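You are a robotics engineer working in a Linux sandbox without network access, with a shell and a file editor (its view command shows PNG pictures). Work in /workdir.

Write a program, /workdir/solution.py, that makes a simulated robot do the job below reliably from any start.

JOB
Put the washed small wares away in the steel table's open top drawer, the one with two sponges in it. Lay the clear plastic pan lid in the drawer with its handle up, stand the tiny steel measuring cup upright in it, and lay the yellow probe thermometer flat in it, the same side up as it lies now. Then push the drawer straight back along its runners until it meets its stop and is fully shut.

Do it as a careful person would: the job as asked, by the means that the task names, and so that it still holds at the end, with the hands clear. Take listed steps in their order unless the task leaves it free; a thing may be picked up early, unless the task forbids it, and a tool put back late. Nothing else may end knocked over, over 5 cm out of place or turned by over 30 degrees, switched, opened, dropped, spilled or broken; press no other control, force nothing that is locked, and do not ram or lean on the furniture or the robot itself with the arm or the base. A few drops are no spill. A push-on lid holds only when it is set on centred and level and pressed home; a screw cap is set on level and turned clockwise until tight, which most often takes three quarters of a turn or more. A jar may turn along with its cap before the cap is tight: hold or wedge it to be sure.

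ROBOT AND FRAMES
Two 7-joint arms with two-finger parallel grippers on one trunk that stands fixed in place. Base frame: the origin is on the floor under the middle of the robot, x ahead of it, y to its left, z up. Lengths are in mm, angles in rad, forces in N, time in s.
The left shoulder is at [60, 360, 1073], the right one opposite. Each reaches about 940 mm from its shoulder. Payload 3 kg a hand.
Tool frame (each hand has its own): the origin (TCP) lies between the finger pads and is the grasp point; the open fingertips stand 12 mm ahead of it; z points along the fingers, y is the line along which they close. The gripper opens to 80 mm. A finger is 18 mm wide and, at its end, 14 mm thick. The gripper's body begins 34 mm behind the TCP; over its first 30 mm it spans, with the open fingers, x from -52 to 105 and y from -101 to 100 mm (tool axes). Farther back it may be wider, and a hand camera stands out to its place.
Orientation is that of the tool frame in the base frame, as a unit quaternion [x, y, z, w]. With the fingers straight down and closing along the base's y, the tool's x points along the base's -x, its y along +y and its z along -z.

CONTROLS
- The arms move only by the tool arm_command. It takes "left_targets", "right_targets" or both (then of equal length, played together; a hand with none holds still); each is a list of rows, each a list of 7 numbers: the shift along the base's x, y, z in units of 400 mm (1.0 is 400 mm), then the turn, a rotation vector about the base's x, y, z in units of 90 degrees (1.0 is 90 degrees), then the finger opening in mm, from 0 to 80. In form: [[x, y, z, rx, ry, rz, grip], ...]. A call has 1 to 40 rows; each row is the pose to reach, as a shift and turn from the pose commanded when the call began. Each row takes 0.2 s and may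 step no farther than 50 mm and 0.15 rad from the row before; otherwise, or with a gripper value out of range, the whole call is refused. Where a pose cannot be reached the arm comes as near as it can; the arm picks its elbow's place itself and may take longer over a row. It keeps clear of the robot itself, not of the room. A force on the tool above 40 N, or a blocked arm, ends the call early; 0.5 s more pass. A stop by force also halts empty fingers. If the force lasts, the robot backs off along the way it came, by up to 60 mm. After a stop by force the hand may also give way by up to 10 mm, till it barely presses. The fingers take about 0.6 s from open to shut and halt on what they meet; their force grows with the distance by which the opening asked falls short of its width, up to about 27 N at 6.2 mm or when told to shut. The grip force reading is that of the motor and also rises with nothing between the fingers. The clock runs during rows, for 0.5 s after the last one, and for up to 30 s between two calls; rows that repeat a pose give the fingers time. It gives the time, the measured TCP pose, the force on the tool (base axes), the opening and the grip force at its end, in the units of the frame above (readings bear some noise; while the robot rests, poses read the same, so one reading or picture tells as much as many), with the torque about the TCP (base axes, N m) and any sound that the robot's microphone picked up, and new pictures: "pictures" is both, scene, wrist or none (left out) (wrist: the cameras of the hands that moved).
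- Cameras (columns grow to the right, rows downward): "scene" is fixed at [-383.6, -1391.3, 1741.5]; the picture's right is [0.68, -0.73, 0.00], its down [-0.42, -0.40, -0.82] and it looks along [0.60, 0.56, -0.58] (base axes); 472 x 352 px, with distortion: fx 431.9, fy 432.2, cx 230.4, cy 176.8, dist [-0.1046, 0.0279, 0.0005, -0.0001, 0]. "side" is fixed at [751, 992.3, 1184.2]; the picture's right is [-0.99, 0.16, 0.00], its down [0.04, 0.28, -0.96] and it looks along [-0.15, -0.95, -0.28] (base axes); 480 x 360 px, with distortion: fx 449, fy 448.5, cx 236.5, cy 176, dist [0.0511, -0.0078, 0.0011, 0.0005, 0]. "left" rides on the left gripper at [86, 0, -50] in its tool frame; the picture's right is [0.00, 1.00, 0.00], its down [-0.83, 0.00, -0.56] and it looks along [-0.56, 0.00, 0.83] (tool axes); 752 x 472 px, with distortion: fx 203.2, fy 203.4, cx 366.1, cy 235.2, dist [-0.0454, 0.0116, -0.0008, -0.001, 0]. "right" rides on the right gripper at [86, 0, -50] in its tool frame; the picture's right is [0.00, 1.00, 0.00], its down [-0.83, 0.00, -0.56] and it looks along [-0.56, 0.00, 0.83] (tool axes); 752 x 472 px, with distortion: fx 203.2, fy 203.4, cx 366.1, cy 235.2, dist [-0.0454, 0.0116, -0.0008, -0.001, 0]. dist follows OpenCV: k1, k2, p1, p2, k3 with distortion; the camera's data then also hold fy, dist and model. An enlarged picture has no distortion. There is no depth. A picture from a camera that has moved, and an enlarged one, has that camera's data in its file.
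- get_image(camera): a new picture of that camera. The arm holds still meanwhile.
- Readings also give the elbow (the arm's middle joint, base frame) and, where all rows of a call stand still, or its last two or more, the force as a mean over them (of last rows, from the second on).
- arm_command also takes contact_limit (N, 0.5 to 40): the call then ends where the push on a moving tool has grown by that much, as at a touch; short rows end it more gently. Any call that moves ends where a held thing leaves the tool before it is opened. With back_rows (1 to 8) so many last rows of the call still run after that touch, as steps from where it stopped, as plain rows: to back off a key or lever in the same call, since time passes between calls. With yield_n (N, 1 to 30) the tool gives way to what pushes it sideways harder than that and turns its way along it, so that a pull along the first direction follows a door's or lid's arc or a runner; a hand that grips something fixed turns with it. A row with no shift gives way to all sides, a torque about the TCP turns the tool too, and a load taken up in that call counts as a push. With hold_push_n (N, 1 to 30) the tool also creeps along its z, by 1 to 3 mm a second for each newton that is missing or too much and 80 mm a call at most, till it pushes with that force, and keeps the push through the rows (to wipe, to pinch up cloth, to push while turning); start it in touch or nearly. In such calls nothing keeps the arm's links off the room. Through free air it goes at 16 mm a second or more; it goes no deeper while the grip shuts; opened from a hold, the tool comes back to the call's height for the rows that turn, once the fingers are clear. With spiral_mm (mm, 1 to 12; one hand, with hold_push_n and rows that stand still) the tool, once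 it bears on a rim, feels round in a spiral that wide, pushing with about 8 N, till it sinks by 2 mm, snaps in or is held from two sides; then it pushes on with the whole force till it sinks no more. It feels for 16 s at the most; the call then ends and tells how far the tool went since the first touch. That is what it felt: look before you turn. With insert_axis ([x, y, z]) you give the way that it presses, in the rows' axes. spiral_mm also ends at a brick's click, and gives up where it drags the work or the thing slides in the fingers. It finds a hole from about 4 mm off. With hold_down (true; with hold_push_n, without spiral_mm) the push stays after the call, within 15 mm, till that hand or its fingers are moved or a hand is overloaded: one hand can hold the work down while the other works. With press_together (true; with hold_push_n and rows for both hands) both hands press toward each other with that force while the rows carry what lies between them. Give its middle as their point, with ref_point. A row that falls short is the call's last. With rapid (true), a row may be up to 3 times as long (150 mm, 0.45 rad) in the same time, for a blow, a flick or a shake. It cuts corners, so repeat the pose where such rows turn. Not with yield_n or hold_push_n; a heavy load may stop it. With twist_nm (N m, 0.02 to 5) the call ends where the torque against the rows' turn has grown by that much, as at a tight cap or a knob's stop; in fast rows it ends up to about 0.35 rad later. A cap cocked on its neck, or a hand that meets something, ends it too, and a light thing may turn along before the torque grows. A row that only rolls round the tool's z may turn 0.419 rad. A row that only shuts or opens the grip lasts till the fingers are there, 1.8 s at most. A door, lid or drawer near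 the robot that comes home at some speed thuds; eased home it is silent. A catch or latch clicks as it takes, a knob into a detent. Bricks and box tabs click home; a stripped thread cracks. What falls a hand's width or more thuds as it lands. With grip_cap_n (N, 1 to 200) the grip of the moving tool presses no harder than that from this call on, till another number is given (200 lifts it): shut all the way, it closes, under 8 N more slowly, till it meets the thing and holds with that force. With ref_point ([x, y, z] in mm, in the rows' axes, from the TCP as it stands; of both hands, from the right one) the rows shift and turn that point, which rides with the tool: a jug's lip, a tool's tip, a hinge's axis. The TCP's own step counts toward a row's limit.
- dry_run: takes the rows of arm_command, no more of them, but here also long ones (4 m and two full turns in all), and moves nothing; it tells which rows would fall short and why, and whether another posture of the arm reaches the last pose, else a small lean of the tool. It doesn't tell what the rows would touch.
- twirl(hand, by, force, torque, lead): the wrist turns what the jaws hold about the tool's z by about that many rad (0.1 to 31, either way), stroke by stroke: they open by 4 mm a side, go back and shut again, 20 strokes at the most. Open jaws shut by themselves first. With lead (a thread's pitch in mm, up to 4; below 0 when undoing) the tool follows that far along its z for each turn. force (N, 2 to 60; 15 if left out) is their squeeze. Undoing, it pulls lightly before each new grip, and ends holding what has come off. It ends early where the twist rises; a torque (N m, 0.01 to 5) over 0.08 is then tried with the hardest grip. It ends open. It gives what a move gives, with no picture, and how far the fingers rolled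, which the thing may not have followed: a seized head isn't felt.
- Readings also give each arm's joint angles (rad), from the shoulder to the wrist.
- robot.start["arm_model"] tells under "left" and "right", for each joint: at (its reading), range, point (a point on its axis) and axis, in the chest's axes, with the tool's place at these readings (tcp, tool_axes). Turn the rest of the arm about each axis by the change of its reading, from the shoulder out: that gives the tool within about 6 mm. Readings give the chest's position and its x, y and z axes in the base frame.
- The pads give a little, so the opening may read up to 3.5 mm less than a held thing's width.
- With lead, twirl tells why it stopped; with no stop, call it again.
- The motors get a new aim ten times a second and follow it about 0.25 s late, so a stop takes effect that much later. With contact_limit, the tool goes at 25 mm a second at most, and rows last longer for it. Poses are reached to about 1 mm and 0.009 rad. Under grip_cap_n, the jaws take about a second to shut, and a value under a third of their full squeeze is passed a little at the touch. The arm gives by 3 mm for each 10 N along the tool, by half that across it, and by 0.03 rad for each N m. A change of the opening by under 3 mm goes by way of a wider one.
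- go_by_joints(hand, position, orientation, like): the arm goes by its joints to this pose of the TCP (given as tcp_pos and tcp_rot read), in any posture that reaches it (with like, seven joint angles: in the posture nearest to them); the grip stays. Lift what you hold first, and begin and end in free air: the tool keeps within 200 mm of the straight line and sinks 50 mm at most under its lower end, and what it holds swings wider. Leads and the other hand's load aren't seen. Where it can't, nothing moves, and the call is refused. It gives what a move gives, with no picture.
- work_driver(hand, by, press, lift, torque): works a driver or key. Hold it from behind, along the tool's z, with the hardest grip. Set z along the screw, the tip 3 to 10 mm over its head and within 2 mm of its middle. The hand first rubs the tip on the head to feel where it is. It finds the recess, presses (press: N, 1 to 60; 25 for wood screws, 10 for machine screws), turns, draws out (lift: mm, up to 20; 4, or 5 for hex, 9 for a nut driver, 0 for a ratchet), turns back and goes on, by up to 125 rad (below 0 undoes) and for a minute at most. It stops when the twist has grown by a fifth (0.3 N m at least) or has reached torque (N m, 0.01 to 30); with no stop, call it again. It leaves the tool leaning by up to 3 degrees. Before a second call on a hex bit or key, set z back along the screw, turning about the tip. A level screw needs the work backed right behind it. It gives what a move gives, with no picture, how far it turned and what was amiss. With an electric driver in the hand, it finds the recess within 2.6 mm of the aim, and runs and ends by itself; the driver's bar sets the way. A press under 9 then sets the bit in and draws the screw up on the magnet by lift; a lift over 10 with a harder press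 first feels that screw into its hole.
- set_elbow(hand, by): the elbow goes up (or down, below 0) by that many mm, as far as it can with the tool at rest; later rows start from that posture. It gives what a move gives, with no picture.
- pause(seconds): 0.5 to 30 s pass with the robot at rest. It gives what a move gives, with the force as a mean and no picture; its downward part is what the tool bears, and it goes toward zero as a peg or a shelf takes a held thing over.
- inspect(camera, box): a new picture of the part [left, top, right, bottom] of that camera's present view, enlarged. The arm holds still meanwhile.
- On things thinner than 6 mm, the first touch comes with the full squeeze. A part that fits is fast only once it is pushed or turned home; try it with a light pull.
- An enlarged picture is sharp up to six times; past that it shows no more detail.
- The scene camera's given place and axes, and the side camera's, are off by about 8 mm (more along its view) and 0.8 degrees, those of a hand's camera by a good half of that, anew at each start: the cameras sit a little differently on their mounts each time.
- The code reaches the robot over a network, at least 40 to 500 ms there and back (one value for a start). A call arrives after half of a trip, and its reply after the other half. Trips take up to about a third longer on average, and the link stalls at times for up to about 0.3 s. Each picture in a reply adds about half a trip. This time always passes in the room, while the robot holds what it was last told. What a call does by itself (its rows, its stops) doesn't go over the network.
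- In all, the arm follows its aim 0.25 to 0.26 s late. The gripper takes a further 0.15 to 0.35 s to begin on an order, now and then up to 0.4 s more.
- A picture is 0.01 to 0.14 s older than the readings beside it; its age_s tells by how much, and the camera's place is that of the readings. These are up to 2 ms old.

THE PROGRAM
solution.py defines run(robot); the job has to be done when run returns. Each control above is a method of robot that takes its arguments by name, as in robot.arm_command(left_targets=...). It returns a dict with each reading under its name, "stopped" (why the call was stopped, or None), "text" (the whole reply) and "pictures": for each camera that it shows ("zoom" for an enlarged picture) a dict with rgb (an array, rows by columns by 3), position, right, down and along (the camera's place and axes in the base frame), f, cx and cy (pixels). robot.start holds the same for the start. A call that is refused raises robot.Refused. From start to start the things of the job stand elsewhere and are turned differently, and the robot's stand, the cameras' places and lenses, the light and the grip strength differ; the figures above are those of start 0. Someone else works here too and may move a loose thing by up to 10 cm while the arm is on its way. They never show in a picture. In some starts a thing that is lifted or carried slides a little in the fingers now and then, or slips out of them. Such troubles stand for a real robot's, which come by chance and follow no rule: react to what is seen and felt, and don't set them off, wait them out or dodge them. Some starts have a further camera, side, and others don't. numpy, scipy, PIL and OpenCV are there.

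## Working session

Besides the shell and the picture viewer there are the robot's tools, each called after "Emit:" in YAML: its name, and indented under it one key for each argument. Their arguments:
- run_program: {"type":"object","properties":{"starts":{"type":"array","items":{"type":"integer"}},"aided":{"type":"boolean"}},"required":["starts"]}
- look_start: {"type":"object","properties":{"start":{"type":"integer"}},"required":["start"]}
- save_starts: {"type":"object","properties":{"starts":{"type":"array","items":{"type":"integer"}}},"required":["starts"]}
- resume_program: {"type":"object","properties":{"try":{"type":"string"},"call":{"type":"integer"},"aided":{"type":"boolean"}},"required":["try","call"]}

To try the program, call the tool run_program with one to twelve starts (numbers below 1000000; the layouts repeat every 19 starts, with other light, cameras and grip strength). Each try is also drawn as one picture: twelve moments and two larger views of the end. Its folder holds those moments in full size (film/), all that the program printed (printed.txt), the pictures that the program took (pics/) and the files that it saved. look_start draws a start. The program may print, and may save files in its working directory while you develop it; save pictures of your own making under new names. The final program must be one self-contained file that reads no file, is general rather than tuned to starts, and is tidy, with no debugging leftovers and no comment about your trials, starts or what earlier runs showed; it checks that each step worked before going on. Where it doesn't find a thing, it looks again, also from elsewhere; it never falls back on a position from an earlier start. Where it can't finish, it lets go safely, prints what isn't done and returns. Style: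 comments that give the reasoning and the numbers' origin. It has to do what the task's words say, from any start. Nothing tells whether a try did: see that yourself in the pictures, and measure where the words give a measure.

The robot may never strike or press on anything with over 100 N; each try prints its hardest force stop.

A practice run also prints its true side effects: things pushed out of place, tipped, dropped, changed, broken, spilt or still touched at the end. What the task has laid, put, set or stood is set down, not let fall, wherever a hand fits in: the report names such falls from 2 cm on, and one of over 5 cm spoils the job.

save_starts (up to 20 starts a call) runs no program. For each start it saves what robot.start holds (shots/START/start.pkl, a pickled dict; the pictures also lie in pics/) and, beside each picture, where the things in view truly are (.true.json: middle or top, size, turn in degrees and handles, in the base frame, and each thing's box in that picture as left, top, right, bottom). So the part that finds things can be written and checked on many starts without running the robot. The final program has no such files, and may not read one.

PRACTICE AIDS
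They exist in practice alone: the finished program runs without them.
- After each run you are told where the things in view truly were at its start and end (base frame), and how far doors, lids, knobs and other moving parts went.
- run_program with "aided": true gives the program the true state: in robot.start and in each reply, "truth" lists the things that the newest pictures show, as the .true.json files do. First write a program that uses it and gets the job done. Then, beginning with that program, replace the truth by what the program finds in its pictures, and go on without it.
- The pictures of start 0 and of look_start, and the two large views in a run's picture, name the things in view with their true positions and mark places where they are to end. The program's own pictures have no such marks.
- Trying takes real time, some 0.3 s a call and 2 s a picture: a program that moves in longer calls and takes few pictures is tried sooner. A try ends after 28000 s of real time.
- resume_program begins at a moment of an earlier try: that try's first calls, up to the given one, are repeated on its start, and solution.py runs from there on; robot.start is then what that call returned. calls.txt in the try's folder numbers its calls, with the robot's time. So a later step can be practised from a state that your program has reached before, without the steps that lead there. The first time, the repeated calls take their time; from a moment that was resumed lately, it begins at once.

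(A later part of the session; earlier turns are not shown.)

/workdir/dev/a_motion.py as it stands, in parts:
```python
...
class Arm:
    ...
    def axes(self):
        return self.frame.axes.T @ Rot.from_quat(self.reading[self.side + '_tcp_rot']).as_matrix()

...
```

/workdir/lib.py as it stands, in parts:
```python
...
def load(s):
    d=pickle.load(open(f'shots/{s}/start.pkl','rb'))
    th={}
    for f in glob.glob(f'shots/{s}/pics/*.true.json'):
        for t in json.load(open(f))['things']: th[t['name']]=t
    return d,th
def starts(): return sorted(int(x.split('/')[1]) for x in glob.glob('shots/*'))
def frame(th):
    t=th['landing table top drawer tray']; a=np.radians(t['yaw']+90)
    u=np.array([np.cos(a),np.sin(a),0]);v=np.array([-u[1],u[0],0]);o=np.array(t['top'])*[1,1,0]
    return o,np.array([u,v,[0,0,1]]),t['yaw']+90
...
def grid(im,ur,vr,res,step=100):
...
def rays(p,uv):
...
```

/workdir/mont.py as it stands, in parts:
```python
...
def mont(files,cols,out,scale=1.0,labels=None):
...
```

View /workdir/start0/pics/000_scene.png

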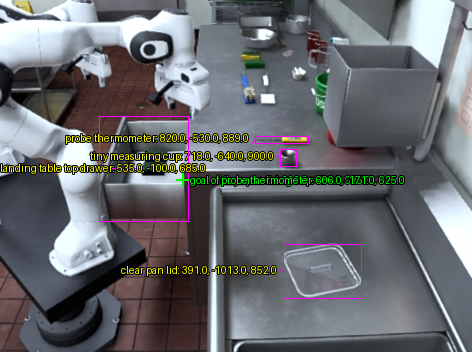

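```bash
cd /workdir && ls runs/009_start16 | head -80; cat show.py; cat mont.py; cat lg.py; python3 -c "
import json,glob
for f in sorted(glob.glob('runs/009_start16/view_*.json')):
    m=json.load(open(f)); print(f[-18:],m['label'],m['call'],m['tcp'])
"
```

```text
calls.txt
film
film.png
log.txt
pics
printed.txt
solution.py
view_000_scene.json
view_000_scene.png
view_001_right.json
view_001_right.png
view_002_left.json
view_002_left.png
view_003_side.json
view_003_side.png
view_004_right.json
view_004_right.png
view_005_right.json
view_005_right.png
view_006_right.json
view_006_right.png
view_007_right.json
view_007_right.png
view_008_right.json
view_008_right.png
view_009_right.json
view_009_right.png
view_010_right.json
view_010_right.png
view_011_right.json
view_011_right.png
view_012_right.json
view_012_right.png
view_013_right.json
view_013_right.png
view_014_right.json
view_014_right.png
view_015_right.json
view_015_right.png
view_016_right.json
view_016_right.png
view_017_right.json
view_017_right.png
view_018_right.json
view_018_right.png
view_019_right.json
view_019_right.png
view_020_right.json
view_020_right.png
view_021_right.json
view_021_right.png
view_022_right.json
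view_022_right.png
view_023_right.json
view_023_right.png
view_024_right.json
view_024_right.png
view_025_right.json
view_025_right.png
view_026_right.json
view_026_right.png
view_027_right.json
view_027_right.png
view_028_right.json
view_028_right.png
view_029_right.json
view_029_right.png
view_030_right.json
view_030_right.png
view_031_right.json
view_031_right.png
view_032_right.json
view_032_right.png
view_033_right.json
view_033_right.png
view_034_right.json
view_034_right.png
view_035_right.json
view_035_right.png
view_036_left.json
import sys,glob,json
from mont import mont
r=sys.argv[1];fs=sorted(glob.glob(f'runs/{r}*/view_*.png'))
sel=[int(x) for x in sys.argv[4:]]
fs=[f for f in fs if not sel or int(f.split('view_')[1][:3]) in sel]
mont(fs,int(sys.argv[2]),'v/a.png',float(sys.argv[3]),[f.split('view_')[1][:3]+' c'+str(json.load(open(f[:-3]+'json'))['call'])+' '+json.load(open(f[:-3]+'json'))['label'][:30] for f in fs])
import sys,cv2,numpy as np
def mont(files,cols,out,scale=1.0,labels=None):
    ims=[]
    for i,f in enumerate(files):
        im=cv2.imread(f) if isinstance(f,str) else f
        if scale!=1: im=cv2.resize(im,None,fx=scale,fy=scale,interpolation=cv2.INTER_AREA if scale<1 else cv2.INTER_CUBIC)
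        im=im.copy()
        cv2.putText(im,str(labels[i]) if labels else (f if isinstance(f,str) else str(i))[-40:],(4,14),0,0.45,(0,255,255),1)
        ims.append(im)
    h=max(i.shape[0] for i in ims);w=max(i.shape[1] for i in ims)
    rows=(len(ims)+cols-1)//cols
    M=np.zeros((rows*h,cols*w,3),np.uint8)
    for k,i in enumerate(ims):
        M[k//cols*h:k//cols*h+i.shape[0],k%cols*w:k%cols*w+i.shape[1]]=i
    cv2.imwrite(out,M)
if __name__=='__main__':
    mont(sys.argv[4:],int(sys.argv[2]),sys.argv[1],float(sys.argv[3]))
import sys,re,glob
f=glob.glob(f'runs/{sys.argv[1]}*/log.txt')[0];a,b=int(sys.argv[2]),int(sys.argv[3]);full=len(sys.argv)>4
n=0
for l in open(f):
    m=re.match(r'(\d+) ',l)
    if m:n=int(m.group(1))
    if a<=n<=b:
        if not full: l=re.sub(r' q \[.*?\] E \[.*?\]','',l)
        print(l.rstrip().replace('arm_comm ','')[:300])
iew_000_scene.json start 0 None
iew_001_right.json start 0 [116.0, -776.2, 1135.0]
view_002_left.json start 0 [594.5, -14.8, 1150.8]
view_003_side.json start 0 None
iew_004_right.json survey 2 [571.2, -106.5, 1040.0]
iew_005_right.json survey 3 [529.1, -110.1, 1040.1]
iew_006_right.json survey 4 [570.3, -106.7, 1039.4]
iew_007_right.json survey 5 [571.8, -109.2, 1040.1]
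iew_008_right.json survey 6 [750.4, -356.3, 1061.4]
iew_009_right.json survey 7 [440.8, -773.6, 1058.6]
iew_010_right.json fetch 9 [468.9, -990.7, 974.1]
iew_011_right.json fetch 10 [468.9, -992.3, 895.5]
iew_012_right.json fetch 14 [466.3, -993.0, 973.7]
iew_013_right.json place 19 [593.4, -120.5, 959.0]
iew_014_right.json place 22 [637.0, -161.1, 640.2]
iew_015_right.json shift<place 24 [636.7, -161.3, 669.4]
iew_016_right.json  28 [598.9, -125.4, 701.9]
iew_017_right.json  29 [593.1, -122.3, 959.6]
iew_018_right.json fetch 31 [830.6, -323.8, 1024.0]
iew_019_right.json fetch 32 [832.9, -325.3, 950.5]
iew_020_right.json fetch 36 [833.6, -327.6, 975.2]
iew_021_right.json place 39 [758.4, -38.7, 789.5]
iew_022_right.json place 42 [759.2, -38.4, 659.2]
iew_023_right.json shift<place 44 [759.4, -37.7, 703.4]
iew_024_right.json  45 [757.9, -37.9, 959.0]
iew_025_right.json drag<fetch 48 [981.1, -368.8, 1005.6]
iew_026_right.json fingers<drag<fetch 54 [821.9, -368.8, 972.0]
iew_027_right.json fetch 56 [826.4, -370.2, 1005.4]
iew_028_right.json fetch 57 [826.0, -370.5, 932.2]
iew_029_right.json fetch 61 [826.1, -369.1, 974.2]
iew_030_right.json place 64 [666.9, -30.8, 791.7]
iew_031_right.json place 67 [663.6, -33.9, 645.5]
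iew_032_right.json shift<place 69 [662.9, -33.9, 675.1]
iew_033_right.json  70 [664.7, -36.0, 759.7]
iew_034_right.json  71 [663.7, -36.1, 982.9]
iew_035_right.json  72 [379.4, -367.4, 1145.5]
view_036_left.json  74 [472.8, 89.3, 801.6]
view_037_left.json  81 [583.6, -20.8, 999.6]
```

```bash
cd /workdir && python3 show.py 009_start16 2 1 4 5 6 7 8 9
```

```text
(no output)
```

View /workdir/v/a.png

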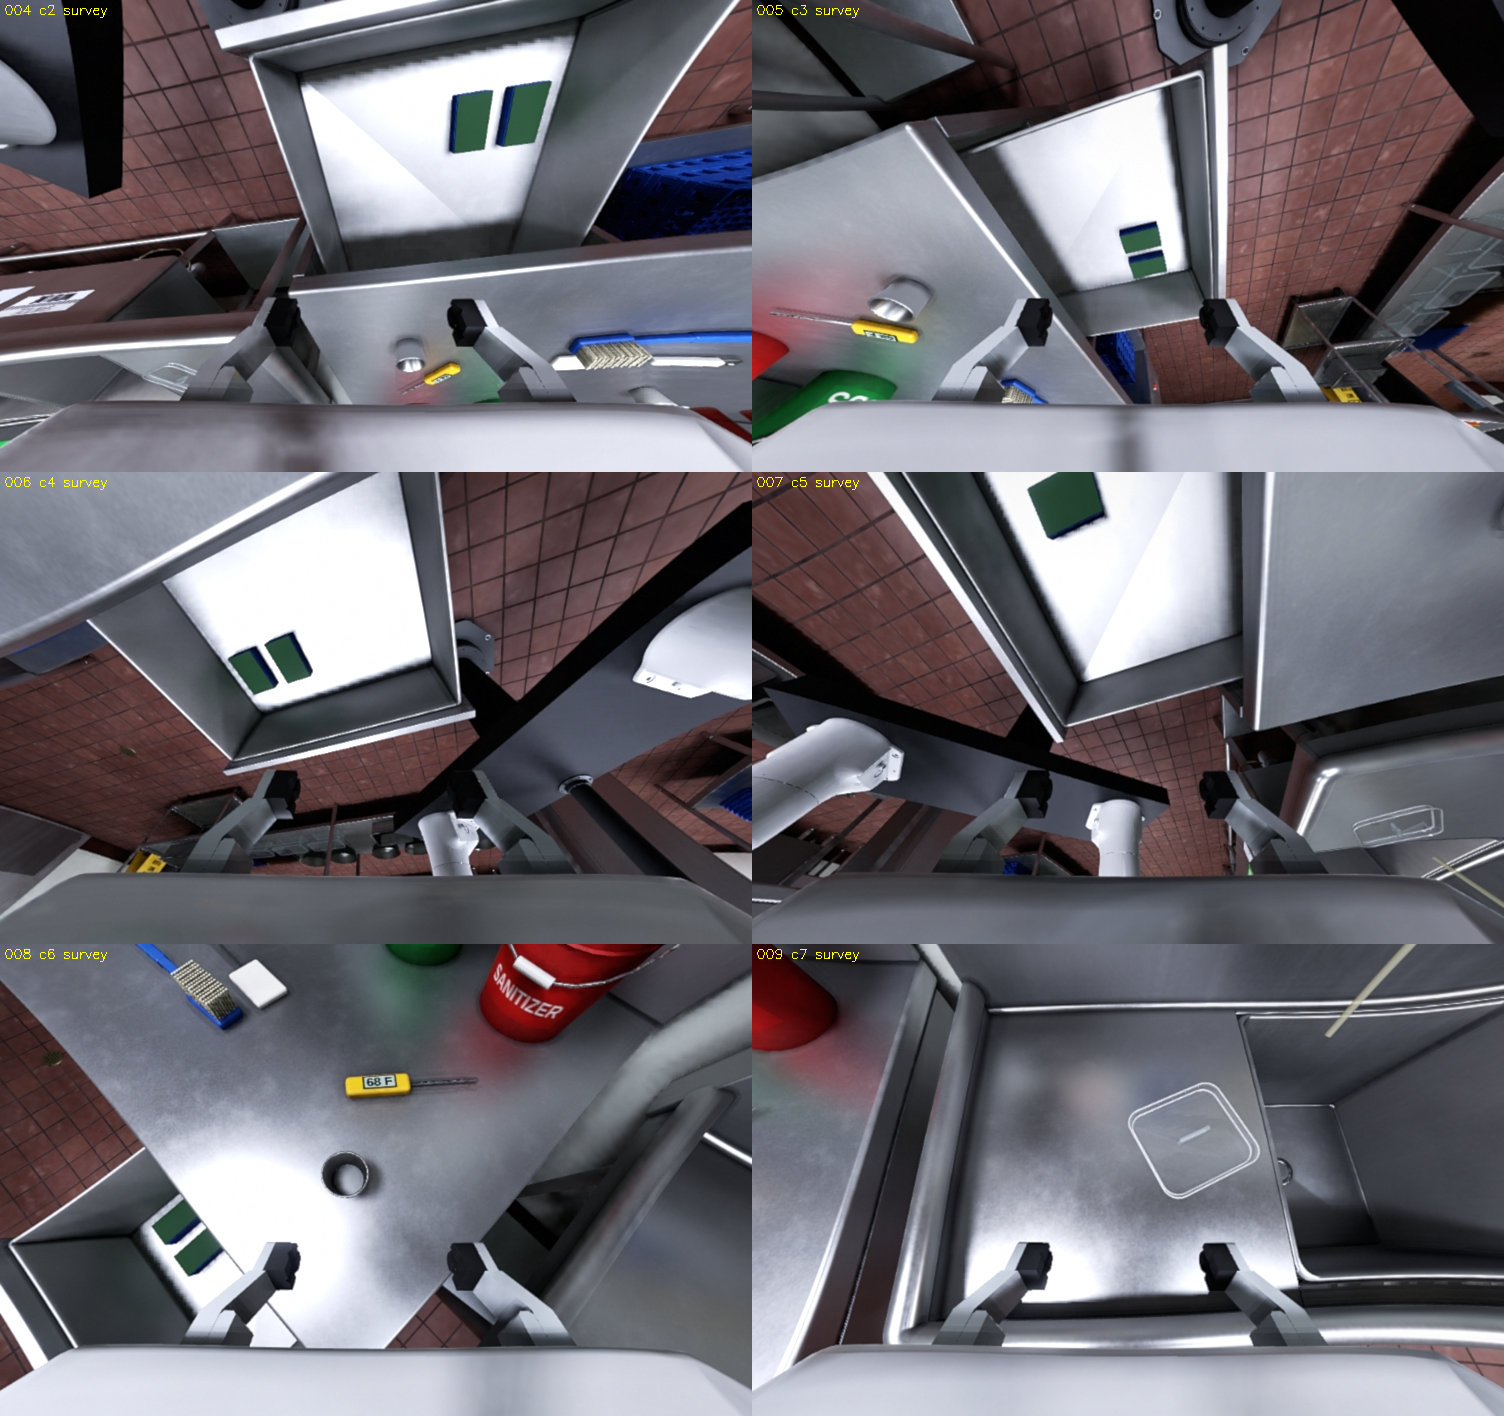

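```bash
cd /workdir && python3 show.py 009_start16 2 1 10 11 12 13 15 17
```

```text
(no output)
```

View /workdir/v/a.png

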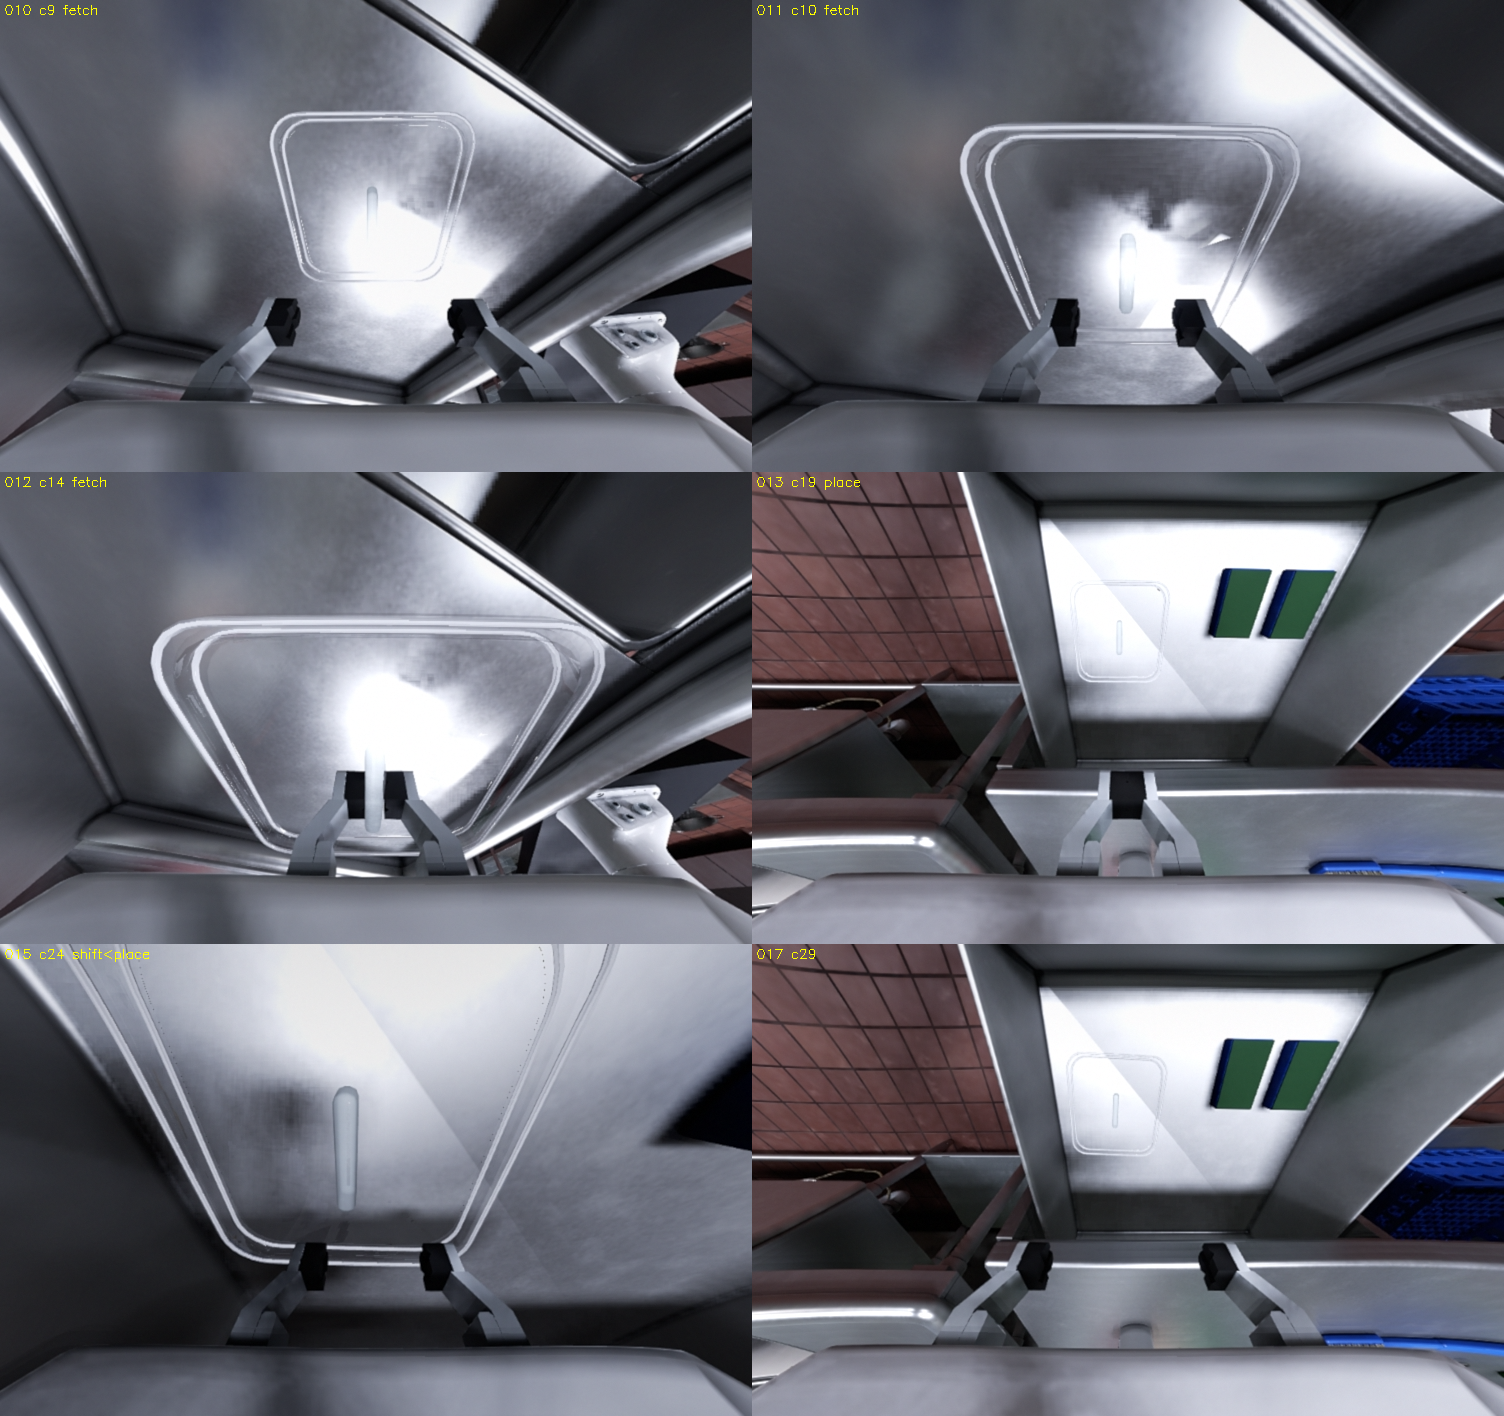

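```bash
cd /workdir && cat runs/009_start16/view_010_right.json | python3 -c "
import json,sys
m=json.load(sys.stdin)
t=m.pop('truth');print(m)
for k,v in t.items(): print(k,{a:b for a,b in v.items() if a not in('name','box')})
" | cut -c1-420; python3 -c "
import pickle
d=pickle.load(open('shots/3/start.pkl','rb'));print(d.keys());print({k:v for k,v in d['pictures']['right'].items() if k!='rgb'})"
```

```text
{'position': [437.9, -1070.4, 1025.0], 'right': [-0.931, 0.365, 0.0013], 'down': [0.3032, 0.7717, 0.5591], 'along': [0.2031, 0.5209, -0.8292], 'f': 203.2, 'cx': 366.1, 'cy': 235.2, 'fy': 203.4, 'dist': [-0.0454, 0.0116, -0.0008, -0.001, 0.0], 'model': 'radial', 'age_s': 0.096, 'label': 'fetch', 'call': 9, 'fresh': ['clear pan lid', 'landing table top drawer tray', 'tiny measuring cup', 'probe thermometer', 'landing t
clear pan lid {'centre': [471.0, -983.0, 852.0], 'size': [176.0, 162.0, 24.0], 'yaw': 69.0, 'tilt': 0, 'foot_top_z': [840.0, 864.0]}
landing table top drawer tray {'top': [748.0, -101.0, 625.0], 'size': [475.0, 510.0], 'yaw': -135.0}
tiny measuring cup {'centre': [833.0, -327.0, 900.0], 'size': [60.0, 60.0, 40.0], 'yaw': -1.0, 'tilt': 0, 'foot_top_z': [880.0, 920.0]}
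probe thermometer {'centre': [988.0, -425.0, 889.0], 'size': [210.0, 32.0, 18.0], 'yaw': -84.0, 'tilt': 0, 'foot_top_z': [880.0, 898.0]}
landing table top drawer {'centre': [676.0, -29.0, 685.0], 'handles': [[512.0, 135.0, 712.0]], 'moves': 'slides', 'axis': [-0.71, 0.71, 0.0], 'now': 330.0, 'shut_open': [0.0, 440.0]}
sponge {'centre': [700.0, 50.0, 641.0], 'corners': [[714.0, -9.0, 639.0], [758.0, 36.0, 642.0], [686.0, 108.0, 642.0], [642.0, 63.0, 642.0]], 'top_z': 657.0}
sanitizer pail bail {'centre': [1106.0, -583.0, 982.0], 'moves': 'turns', 'axis': [0.71, 0.71, 0.0], 'pivot': [1167.0, -643.0, 1013.0], 'now': -0.0, 'shut_open': [0.0, 220.0]}
dict_keys(['stopped', 'text', 'time_s', 'left_tcp_pos', 'left_tcp_rot', 'left_force', 'left_wrist_torque', 'left_width', 'left_gripper_force', 'left_joint angles', 'left_elbow', 'right_tcp_pos', 'right_tcp_rot', 'right_force', 'right_wrist_torque', 'right_width', 'right_gripper_force', 'right_joint angles', 'right_elbow', 'chest position', 'chest axes', 'pictures', 'arm_model'])
{'position': array([ 315.8, -431.2, 1189.5]), 'right': array([-1.3e-03,  1.0e+00,  1.0e-04]), 'down': array([0.8266, 0.001 , 0.5628]), 'along': array([ 5.628e-01,  8.000e-04, -8.266e-01]), 'f': 203.2, 'cx': 366.1, 'cy': 235.2, 'fy': 203.4, 'dist': array([-0.0454,  0.0116, -0.0008, -0.001 ,  0.    ]), 'model': 'radial', 'age_s': 0.102}
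```

```bash
cd /workdir && python3 lg.py 009_start16 14 20; cat runs/009_start16/printed.txt | tail -20 | cut -c1-300
```

```text
14 39.1 r fetch [466.3, -993.0, 973.7] F [0.5, -0.2, -2.1] w 9.5 24.1
   #   truth lid [ 397. -819.  961.] 114 tilt 0 [949.0, 973.0]
   # width 9.5
15 42.4 r place [636.8, -525.6, 976.4] F [-0.4, 0.2, -0.6] w 9.5 24.4
16 44.9 r place [735.3, -369.1, 975.1] F [-0.9, 0.0, -0.3] w 9.5 23.3
17 49.8 r place [592.2, -121.0, 959.4] F [0.7, 0.4, -1.9] w 9.5 24.0
18 52.5 go_by_jo r raise_elbow<place [593.0, -120.8, 959.6] F [0.4, 0.1, 0.4] w 0.3 19.6 heard: thud
19 53.4 r place [593.4, -120.5, 959.0] F [1.1, 0.5, -1.1] w 0.3 19.2 stopped in row 1 (right hand): the held thing left the tool; the commanded pose is now the measured one
   #   truth lid [-113. -127.  636.] 0 tilt 0 [624.0, 648.0]
20 56.4 r place [634.2, -162.2, 694.1] F [-0.3, 0.2, 0.5] w 0.3 18.5
lost late lid
```

```bash
mkdir -p /workdir/src && cd /workdir && cat > src/p1_geom.py <<'EOF'
import numpy as np
import cv2
from scipy.optimize import least_squares
from scipy.spatial.transform import Rotation as Rot

UP = np.array([0.0, 0.0, 1.0])
TABLE, BOARD, FLOOR = 880.0, 840.0, 625.0


def unit(v):
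    return v / np.linalg.norm(v, axis=-1, keepdims=True)


def heading(angle):
    return np.array([np.cos(angle), np.sin(angle)])


def bearing(v):
    return np.arctan2(v[1], v[0])


def wrap(angle):
    return (angle + np.pi) % (2 * np.pi) - np.pi


def at(xy, z):
    return np.array([xy[0], xy[1], z], float)


def turned(angle):
    return Rot.from_rotvec([0, 0, angle]).as_matrix()


class Frame:
    def __init__(self, x=0.0, y=0.0, yaw=0.0):
        self.origin = np.array([x, y, 0.0])
        self.yaw = yaw
        self.axes = turned(yaw)

    def point(self, base_point):
        return (np.asarray(base_point, float) - self.origin) @ self.axes

    def base(self, point):
        return np.asarray(point, float) @ self.axes.T + self.origin
EOF
cat > src/p2_view.py <<'EOF'


class View:
    def __init__(self, picture, opening=None, mount=np.zeros(6)):
        self.picture = picture
        self.rgb = np.asarray(picture['rgb'], np.float32)
        self.usable = np.ones(self.rgb.shape[:2], np.float32)
        self.remount(mount)
        if opening is not None:
            self.mask_hand(opening)

    def remount(self, error):
        given = np.array([self.picture[k] for k in ('right', 'down', 'along')], float).T
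        self.place = np.array(self.picture['position'], float) + given @ error[:3]
        self.axes = given @ Rot.from_rotvec(error[3:]).as_matrix()

    def pixels(self, rays):
        p = self.picture
        k1, k2, p1, p2, k3 = p.get('dist', np.zeros(5))
        depth = np.maximum(rays[..., 2], 1e-3)
        x, y = rays[..., 0] / depth, rays[..., 1] / depth
        r2 = x * x + y * y
        radial = 1 + r2 * (k1 + r2 * (k2 + r2 * k3))
        column = p['cx'] + p['f'] * (x * radial + 2 * p1 * x * y + p2 * (r2 + 2 * x * x))
        row = p['cy'] + p.get('fy', p['f']) * (y * radial + 2 * p2 * x * y + p1 * (r2 + 2 * y * y))
        behind = r2 > 1.3 * (p['cx'] ** 2 + p['cy'] ** 2) / p['f'] ** 2
        return np.where(behind[..., None], -99, np.stack([column, row], -1)).astype(np.float32)

    def mask_hand(self, opening):
        to_camera = np.array([[0, 1, 0], [-0.83, 0, -0.56], [-0.56, 0, 0.83]]).T
        for side in (-1, 1):
            corners = np.array([(x, side * (opening / 2 + y), z) for x in (-14, 14)
                                for y, z in ((-5, 17), (18, 17), (-5, -34), (40, -34))])
            outline = cv2.convexHull(self.pixels((corners - [86, 0, -50]) @ to_camera).astype(np.int32))
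            cv2.fillConvexPoly(self.usable, outline, 0)
        self.usable[385:] = 0

    def top(self, frame, grid, z):
        points = frame.base(np.dstack([*grid.mesh, np.full(grid.shape, float(z))]))
        source = self.pixels((points - self.place) @ self.axes)
        rgb = cv2.remap(self.rgb, source, None, cv2.INTER_LINEAR, borderMode=cv2.BORDER_REPLICATE)
        return rgb, cv2.remap(self.usable, source, None, cv2.INTER_LINEAR) > 0.99


class Grid:
    def __init__(self, u0, u1, v0, v1, step):
        self.corner, self.step = np.array([u0, v0], float), step
        self.mesh = np.meshgrid(np.arange(u0, u1 + step / 2, step), np.arange(v0, v1 + step / 2, step), indexing='ij')
        self.shape = self.mesh[0].shape

    def place(self, index):
        return self.corner + self.step * np.asarray(index, float)


def edge_field(rgb, seen, noise=2.0, blur=1.2):
    smooth = cv2.GaussianBlur(rgb, (0, 0), 0.8)
    du, dv = (cv2.Sobel(smooth, cv2.CV_32F, 1 - k, k, scale=1 / 8) for k in (1, 0))
    tensor = np.dstack([(du * du - dv * dv).mean(2), (2 * du * dv).mean(2), (du * du + dv * dv).mean(2)])
    tensor = cv2.GaussianBlur(tensor * seen[..., None], (0, 0), blur)
    return tensor[..., :2] / (tensor[..., 2:] + noise ** 2)
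EOF
cat > tv.py <<'EOF'
import json,glob,sys,numpy as np,cv2
for f in sorted(glob.glob('src/p[1-4]_*.py')): exec(open(f).read())
import lib
from mont import mont
def true_frame(T):
    t=T['landing table top drawer tray'];a=np.radians(t['yaw']+90)
    return Frame(*(np.array(t['top'][:2])+(30+330-T.get('landing table top drawer',{}).get('now',330))*heading(a)*1),a)
def runviews(run):
    out=[]
    for f in sorted(glob.glob(f'runs/{run}*/view_*.png')):
        m=json.load(open(f[:-3]+'json'));m['rgb']=cv2.imread(f)[...,::-1].copy();m['cam']=f[:-4].split('_')[-1];m['n']=int(f.split('view_')[1][:3]);out.append(m)
    return out
def V(m,mount=np.zeros(6)): return View(m,m['width'] if m['cam'] in('left','right') else None,mount)
NAMES=dict(lid='clear pan lid',cup='tiny measuring cup',th='probe thermometer')
def where(T,F,k):
    t=T[NAMES[k]];p=F.point(t['centre']);yaw=np.radians(t['yaw'])-F.yaw
    if k=='th': p[:2]-=55*heading(yaw)
    return p,wrap(yaw)
def pic(rgb,seen=None):
    im=np.clip(rgb,0,255).astype(np.uint8)[...,::-1].copy()
    if seen is not None: im[~seen]=(im[~seen]*0.3+[60,0,60]).astype(np.uint8)
    return im[::-1,::-1].copy()
EOF
cat > t8.py <<'EOF'
from tv import *
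ms=runviews('009_start16');F=true_frame(ms[0]['truth'])
ims=[]
for n,z in((4,793),(5,793),(6,793),(7,793),(4,880),(8,880)):
    g=Grid(-420,180,-380,320,1.4);ims.append(pic(*V(ms[n]).top(F,g,z)))
mont(ims,3,'v/a.png')
EOF
python3 t8.py
```

```text
(no output)
```

View /workdir/v/a.png

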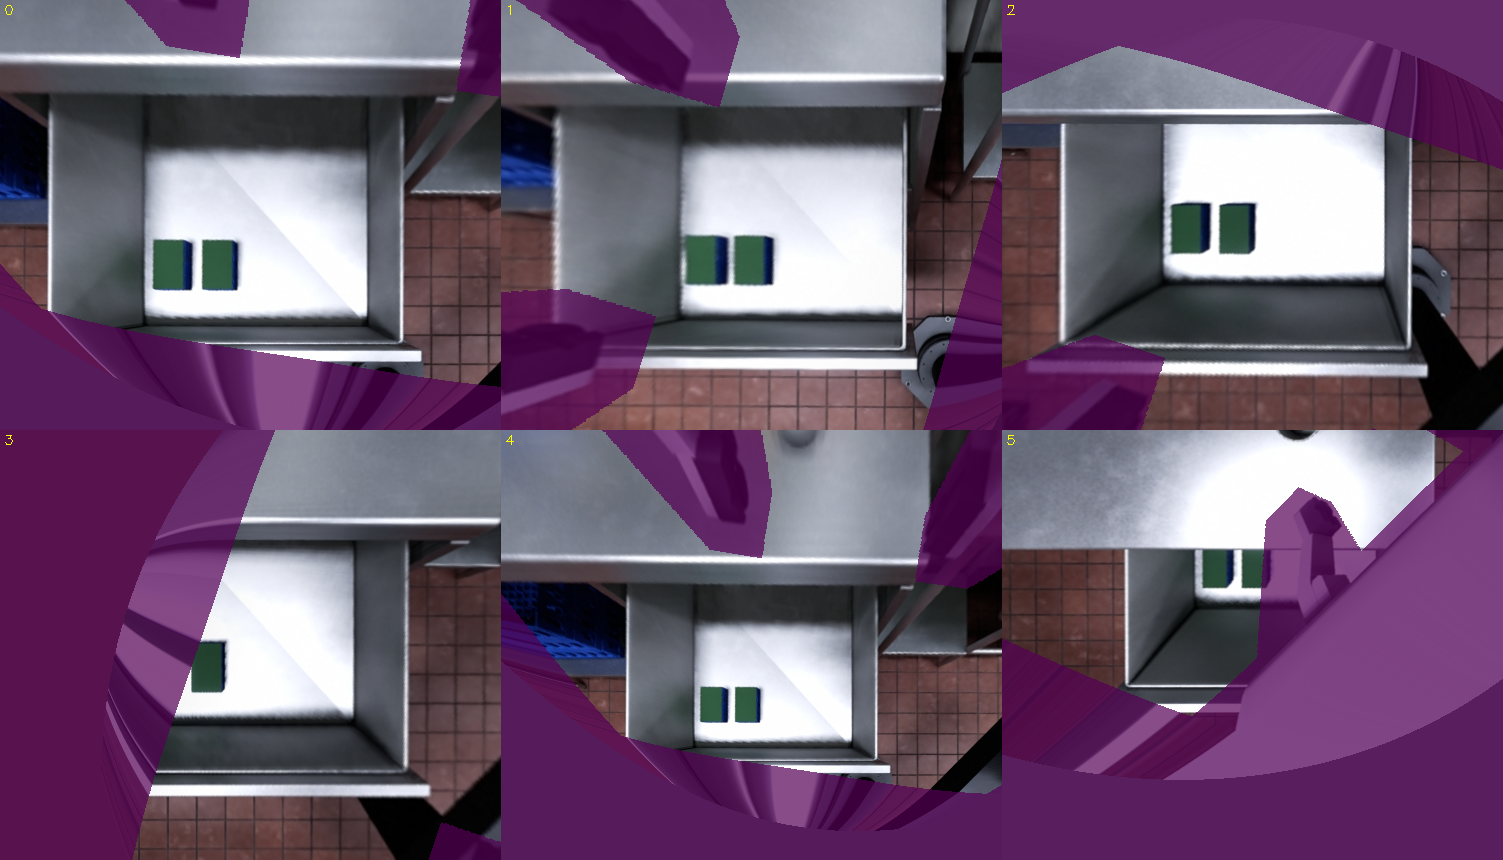

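```bash
cd /workdir && cat > t9.py <<'EOF'
from tv import *
def blobs(mask,seen,grid):
    n,lab,st,cen=cv2.connectedComponentsWithStats(mask.astype(np.uint8))
    out=[]
    for k in range(1,n):
        area=st[k,4]*grid.step**2
        if area<800: continue
        part=lab==k
        whole=seen[cv2.dilate(part.astype(np.uint8),np.ones((5,5)))>0].all()
        (c0,c1),(a,b),ang=cv2.minAreaRect(np.argwhere(part).astype(np.float32))
        out.append((grid.place(cen[k][::-1]),area,(max(a,b)+1)*grid.step,(min(a,b)+1)*grid.step,whole))
    return out
def green(rgb):
    r,g,b=rgb.transpose(2,0,1)
    return (g-np.maximum(r,b))>0.07*(r+g+b)+3
if __name__=='__main__':
  for run in ['007_start5','009_start11','009_start15','009_start16']:
    ms=runviews(run);F=true_frame(ms[0]['truth'])
    print(run,F.point(ms[5]['truth']['sponge']['centre']).round())
    obs=[]
    for m in ms:
        if m['cam']!='right' or m['tcp'][2]<900: continue
        v=V(m);g=Grid(-320,0,-250,250,1.0);rgb,seen=v.top(F,g,657)
        B=[b for b in blobs(green(rgb)&seen,seen,g) if b[4] and 5000<b[1]<7500]
        if B: print(m['n'],m['label'],[(b[0].round(1).tolist(),int(b[1]),round(b[2]),round(b[3])) for b in B])
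        for b in B: obs.append((m['n'],v,(F.base(at(b[0],657))-v.place)@v.axes,int(b[0][1]>120)))
    for sel in (lambda n:n<8,lambda n:True):
        O=[o for o in obs if sel(o[0])]
        def res(x):
            r=[]
            for n,v,ray,k in O:
                v.remount(x[:6]);d=v.axes@ray;p=F.point(v.place+d*(657-v.place[2])/d[2])
                r+=list((p[:2]-x[6+2*k:8+2*k])/0.5)
            return np.r_[r,x[:3]/4,x[3:6]/0.008]
        s=least_squares(res,np.r_[np.zeros(6),-170,70,-170,170])
        print(len(O),s.x[:3].round(1),np.degrees(s.x[3:6]).round(2),s.x[6:].round(1),'rms',np.sqrt(np.mean(s.fun[:-6]**2))*.5,'sd',np.sqrt(np.diag(np.linalg.inv(s.jac.T@s.jac)))[[0,1,2,6,7]].round(1))
EOF
python3 t9.py
```

```text
007_start5 [-169.   73.  641.]
4 survey [([-164.6, 71.9], 5450, 97, 58), ([-165.1, 172.5], 5517, 97, 58)]
5 survey [([-165.1, 82.2], 5040, 94, 57)]
6 survey [([-174.5, 182.4], 5281, 97, 58)]
18  [([-164.6, 172.4], 5562, 97, 58), ([-163.9, 71.4], 5582, 97, 59)]
28  [([-171.9, 66.6], 5443, 98, 57)]
37  [([-176.0, 180.1], 5387, 97, 58)]
38  [([-176.8, 184.8], 5001, 95, 56), ([-175.6, 84.0], 5025, 92, 59)]
4 [ 1.8 -2.4 -0.6] [0.38 0.15 0.08] [-169.4   74.9 -169.8  175.7] rms 0.021540431397739934 sd [2.4 2.3 3.5 1.9 2.4]
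10 [ 1.3 -5.6  4.6] [0.26 0.17 0.13] [-168.7   70.9 -169.2  170.4] rms 0.4183720165766568 sd [0.7 1.1 1.1 0.6 0.7]Traceback (most recent call last):
  File "/workdir/t9.py", line 19, in <module>
    print(run,F.point(ms[5]['truth']['sponge']['centre']).round())
                      ~~~~~~~~~~~~~~^^^^^^^^^^
KeyError: 'sponge'
```

```bash
cd /workdir && sed -i "s/F.point(ms\[5\]\['truth'\]\['sponge'\]\['centre'\]).round()/[F.point(m['truth']['sponge']['centre']).round() for m in ms if 'sponge' in m['truth']][:1]/; s/5000<b\[1\]<7500/3500<b[1]<7500/" t9.py && python3 t9.py
```

```text
007_start5 [array([-169.,   73.,  641.])]
1 start [([-164.0, 77.9], 4871, 95, 53), ([-164.4, 179.6], 4779, 95, 53)]
4 survey [([-164.6, 71.9], 5450, 97, 58), ([-165.1, 172.5], 5517, 97, 58)]
5 survey [([-165.1, 82.2], 5040, 94, 57), ([-163.6, 183.6], 4744, 94, 56)]
6 survey [([-174.5, 182.4], 5281, 97, 58), ([-170.8, 80.3], 4805, 92, 57)]
8 survey [([-192.7, 169.4], 3657, 72, 54)]
18  [([-164.6, 172.4], 5562, 97, 58), ([-163.9, 71.4], 5582, 97, 59)]
28  [([-171.9, 66.6], 5443, 98, 57)]
37  [([-176.0, 180.1], 5387, 97, 58), ([-172.0, 78.2], 4786, 93, 57)]
38  [([-176.8, 184.8], 5001, 95, 56), ([-175.6, 84.0], 5025, 92, 59)]
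8 [ 1.8 -2.3  1.6] [0.4  0.1  0.21] [-167.8   73.9 -168.3  174.2] rms 0.6449030688211922 sd [1.3 1.  1.9 0.5 1.3]
16 [-0.5 -4.6  8. ] [ 0.46  0.49 -0.1 ] [-169.2   68.7 -171.4  167.3] rms 1.3636075781938182 sd [0.4 0.5 0.4 0.2 0.3]
009_start11 [array([-170.,   74.,  641.])]
1 start [([-170.5, 68.0], 5170, 98, 57), ([-171.5, 169.2], 5453, 98, 60)]
4 survey [([-170.8, 169.1], 5640, 98, 60), ([-170.0, 68.8], 5581, 98, 59)]
5 survey [([-166.3, 74.3], 5165, 96, 56), ([-167.3, 174.7], 5297, 95, 61)]
6 survey [([-174.2, 180.0], 5501, 98, 59), ([-172.9, 79.7], 5332, 97, 58)]
17  [([-171.1, 166.7], 5760, 98, 60), ([-169.7, 66.9], 5725, 98, 60)]
24 fetch [([-174.3, 177.6], 4597, 96, 52), ([-173.2, 77.3], 4581, 95, 52)]
28 fetch [([-173.3, 77.0], 4626, 96, 52), ([-174.7, 176.9], 4489, 94, 52)]
32 fetch [([-174.7, 177.1], 4628, 96, 51), ([-173.2, 77.3], 4672, 97, 52)]
8 [ 6.9 -2.8 -1.6] [-0.22 -0.32  0.38] [-170.2   74.  -170.3  174.8] rms 0.23768804610226998 sd [1.2 1.4 2.1 0.4 1.2]
16 [ 6.6 -1.5 -1.1] [-0.04 -0.3   0.45] [-169.8   73.7 -170.1  174.2] rms 0.39121037569842504 sd [0.3 0.8 0.6 0.3 0.5]
009_start15 [array([-170.,   72.,  641.])]
1 start [([-178.0, 67.9], 5900, 99, 62), ([-177.8, 165.5], 5708, 100, 60)]
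4 survey [([-176.9, 74.5], 5915, 100, 60)]
5 survey [([-174.1, 64.9], 5541, 99, 59), ([-174.0, 164.5], 5575, 99, 59)]
6 survey [([-163.4, 68.3], 5632, 100, 58), ([-163.4, 169.4], 5654, 101, 59)]
7 survey [([-166.2, 78.0], 5899, 100, 61)]
21  [([-177.1, 69.9], 5852, 99, 61), ([-177.1, 169.6], 5951, 99, 61)]
32  [([-177.1, 169.6], 5976, 101, 61), ([-177.1, 69.8], 5869, 99, 60)]
33 fetch [([-169.6, 63.4], 5603, 100, 60)]
34 fetch [([-170.8, 63.4], 5543, 98, 59)]
35 fetch [([-169.7, 63.1], 5624, 102, 60), ([-170.4, 162.7], 5589, 98, 60)]
40  [([-165.5, 76.6], 5962, 100, 60), ([-165.3, 177.8], 6091, 101, 62)]
8 [-0.8  4.4  6.8] [-0.03  0.27  0.29] [-169.4   70.4 -169.1  169.8] rms 0.25462093132340546 sd [1.1 1.5 2.2 0.4 1.2]
18 [-0.2  4.7  5.2] [-0.07  0.25  0.2 ] [-169.7   71.2 -169.8  171. ] rms 0.3451468045342385 sd [0.5 0.7 0.6 0.3 0.4]
009_start16 [array([-171.,   73.,  641.])]
1 start [([-169.4, 69.2], 3844, 91, 46), ([-168.9, 170.6], 3829, 93, 47)]
4 survey [([-167.3, 77.0], 5238, 95, 57), ([-167.2, 176.7], 5314, 95, 58)]
5 survey [([-173.3, 72.6], 4603, 92, 52), ([-173.3, 171.0], 4500, 92, 52)]
6 survey [([-171.0, 164.3], 4763, 93, 53), ([-166.5, 66.7], 4019, 85, 53)]
8 survey [([-160.0, 171.2], 4457, 89, 53)]
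13 place [([-167.6, 73.0], 5268, 94, 57), ([-167.4, 171.0], 5292, 95, 57)]
17  [([-167.5, 74.5], 5332, 95, 58), ([-167.4, 173.2], 5386, 96, 58)]
18 fetch [([-180.7, 78.6], 4249, 80, 56), ([-178.4, 177.6], 4358, 82, 55)]
24  [([-167.1, 75.9], 5185, 95, 57), ([-166.4, 174.8], 5260, 95, 57)]
34  [([-169.6, 74.9], 5023, 93, 57), ([-170.1, 173.2], 4993, 94, 56)]
35  [([-170.2, 74.9], 4776, 94, 54), ([-169.9, 173.9], 4529, 92, 51)]
8 [-3.5  3.4 -7.8] [-0.04 -0.16 -0.2 ] [-167.8   75.6 -169.   176.5] rms 0.8116432848074967 sd [1.1 1.4 2.  0.4 1.1]
21 [ 0.3 -6.8 -2.6] [-0.89 -0.3  -0.51] [-170.1   71.  -170.6  169.8] rms 1.8314796757619536 sd [0.4 0.4 0.4 0.2 0.2]
```

```bash
cd /workdir && cat > t10.py <<'EOF'
from tv import *
ims=[];lab=[]
for s in range(19):
    d,T=lib.load(s);F=true_frame(T)
    for c in ('scene','right','left'):
        g=Grid(-480,200,-500,400,5.5)
        v=View(d['pictures'][c],d[c+'_width'] if c!='scene' else None)
        ims.append(pic(*v.top(F,g,793)));lab.append(f'{s}{c[0]}')
mont(ims,9,'v/a.png',1,lab)
EOF
python3 t10.py
```

```text
(no output)
```

View /workdir/v/a.png

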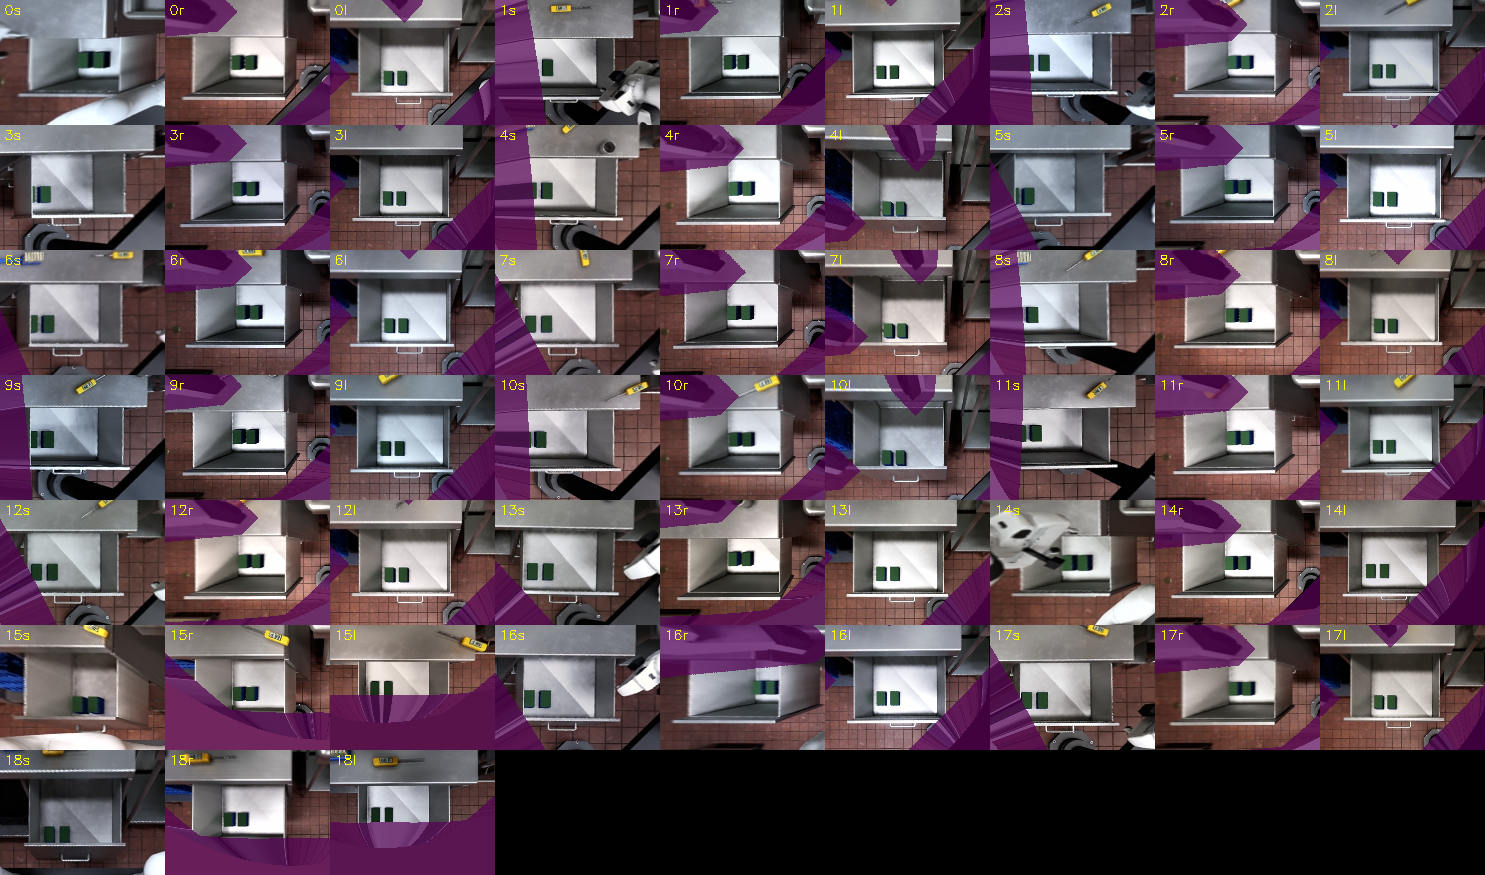

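```bash
cd /workdir && python3 - <<'EOF'
import re
s=open('src/p2_view.py').read()
s=s.replace("""        self.rgb = np.asarray(picture['rgb'], np.float32)
""","""        rgb = np.asarray(picture['rgb'], np.float32)
        steel = rgb[(rgb.min(2) > 0.65 * rgb.max(2)) & (rgb.max(2) > 70) & (rgb.max(2) < 235)]
        self.rgb = rgb / np.median(steel / steel.mean(1, keepdims=True), 0) if len(steel) > 500 else rgb
""")
open('src/p2_view.py','w').write(s)
EOF
cat > t11.py <<'EOF'
from tv import *
for s in lib.starts():
    d,T=lib.load(s);F=true_frame(T);o=[]
    for c in ('right','left'):
        v=View(d['pictures'][c],d[c+'_width'])
        rgb,seen=v.top(F,Grid(-190,-150,62,82,4),657);a=rgb.reshape(-1,3).mean(0)
        p,y=where(T,F,'th');q=p[:2]-32*heading(y)
        rgb,seen=v.top(F,Grid(q[0]-14,q[0]+14,q[1]-14,q[1]+14,2),898);b=rgb.reshape(-1,3);b=b[np.argsort(b[:,2]-b[:,0])[:40]].mean(0)
        o.append(f"{a.round().astype(int)} {b.round().astype(int) if seen.all() else ''} wb {(np.asarray(d['pictures'][c]['rgb']).sum((0,1))/v.rgb.sum((0,1))).round(2)}")
    if s%2==0: print(s,*o)
EOF
python3 t11.py
```

```text
0 [40 74 45] [239 211  60] wb [1.03 0.99 0.98] [46 83 51]  wb [1.01 0.99 1.  ]
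2 [ 57 101  67] [254 234  65] wb [0.98 0.98 1.03] [43 78 52] [217 195  40] wb [0.95 0.99 1.05]
4 [ 60 106  67]  wb [1.   0.99 1.  ] [52 92 57] [241 229  72] wb [0.98 0.99 1.02]
6 [39 74 47] [247 216  44] wb [0.95 0.98 1.06] [45 83 53] [256 232  48] wb [0.96 0.98 1.05]
8 [52 92 58] [233 236  83] wb [1.06 0.99 0.95] [44 78 47]  wb [1.07 0.99 0.94]
10 [36 68 42] [249 227  49] wb [0.99 0.99 1.01] [42 80 50] [261 256  66] wb [0.97 0.98 1.03]
12 [45 82 50] [239 250  59] wb [1.06 0.99 0.94] [41 74 45]  wb [1.05 0.99 0.96]
14 [ 58 101  63] [247 248  58] wb [1.03 1.   0.96] [40 71 41] [213 196  44] wb [1.04 0.99 0.96]
16 [50 92 61]  wb [0.97 0.98 1.04] [54 96 64]  wb [0.98 0.98 1.04]
18 [27 54 31] [219 175  33] wb [1.01 0.98 1.  ] [17 38 21] [190 145  18] wb [0.97 0.98 1.04]
20 [38 70 43]  wb [1.   0.99 1.01] [39 73 45] [258 234  49] wb [0.98 1.   1.01]
22 [38 72 45] [256 231  59] wb [0.99 1.   1.01] [38 73 46]  wb [0.96 0.99 1.04]
24 [54 99 66]  wb [0.91 0.98 1.1 ] [51 94 66] [262 250  57] wb [0.97 0.98 1.04]
26 [52 91 56]  wb [1.03 0.99 0.98] [50 87 54]  wb [0.99 0.99 1.01]
28 [51 89 57]  wb [0.97 0.99 1.04] [45 80 50]  wb [1.02 0.98 1.  ]
30 [51 90 58]  wb [0.98 0.99 1.02] [ 59 103  66]  wb [1.01 0.99 1.  ]
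32 [45 79 47] [225 214  45] wb [1.06 0.99 0.94] [50 87 53] [240 231  52] wb [1.03 0.99 0.97]
34 [47 90 58] [256 260  75] wb [0.99 0.97 1.02] [34 67 42] [255 235  53] wb [1.   0.97 1.02]
36 [38 72 45] [249 214  43] wb [0.99 0.98 1.03] [37 71 44]  wb [0.98 0.99 1.03]
1000 [50 90 58]  wb [1.   0.98 1.  ] [44 80 51]  wb [1.04 0.98 0.98]
```

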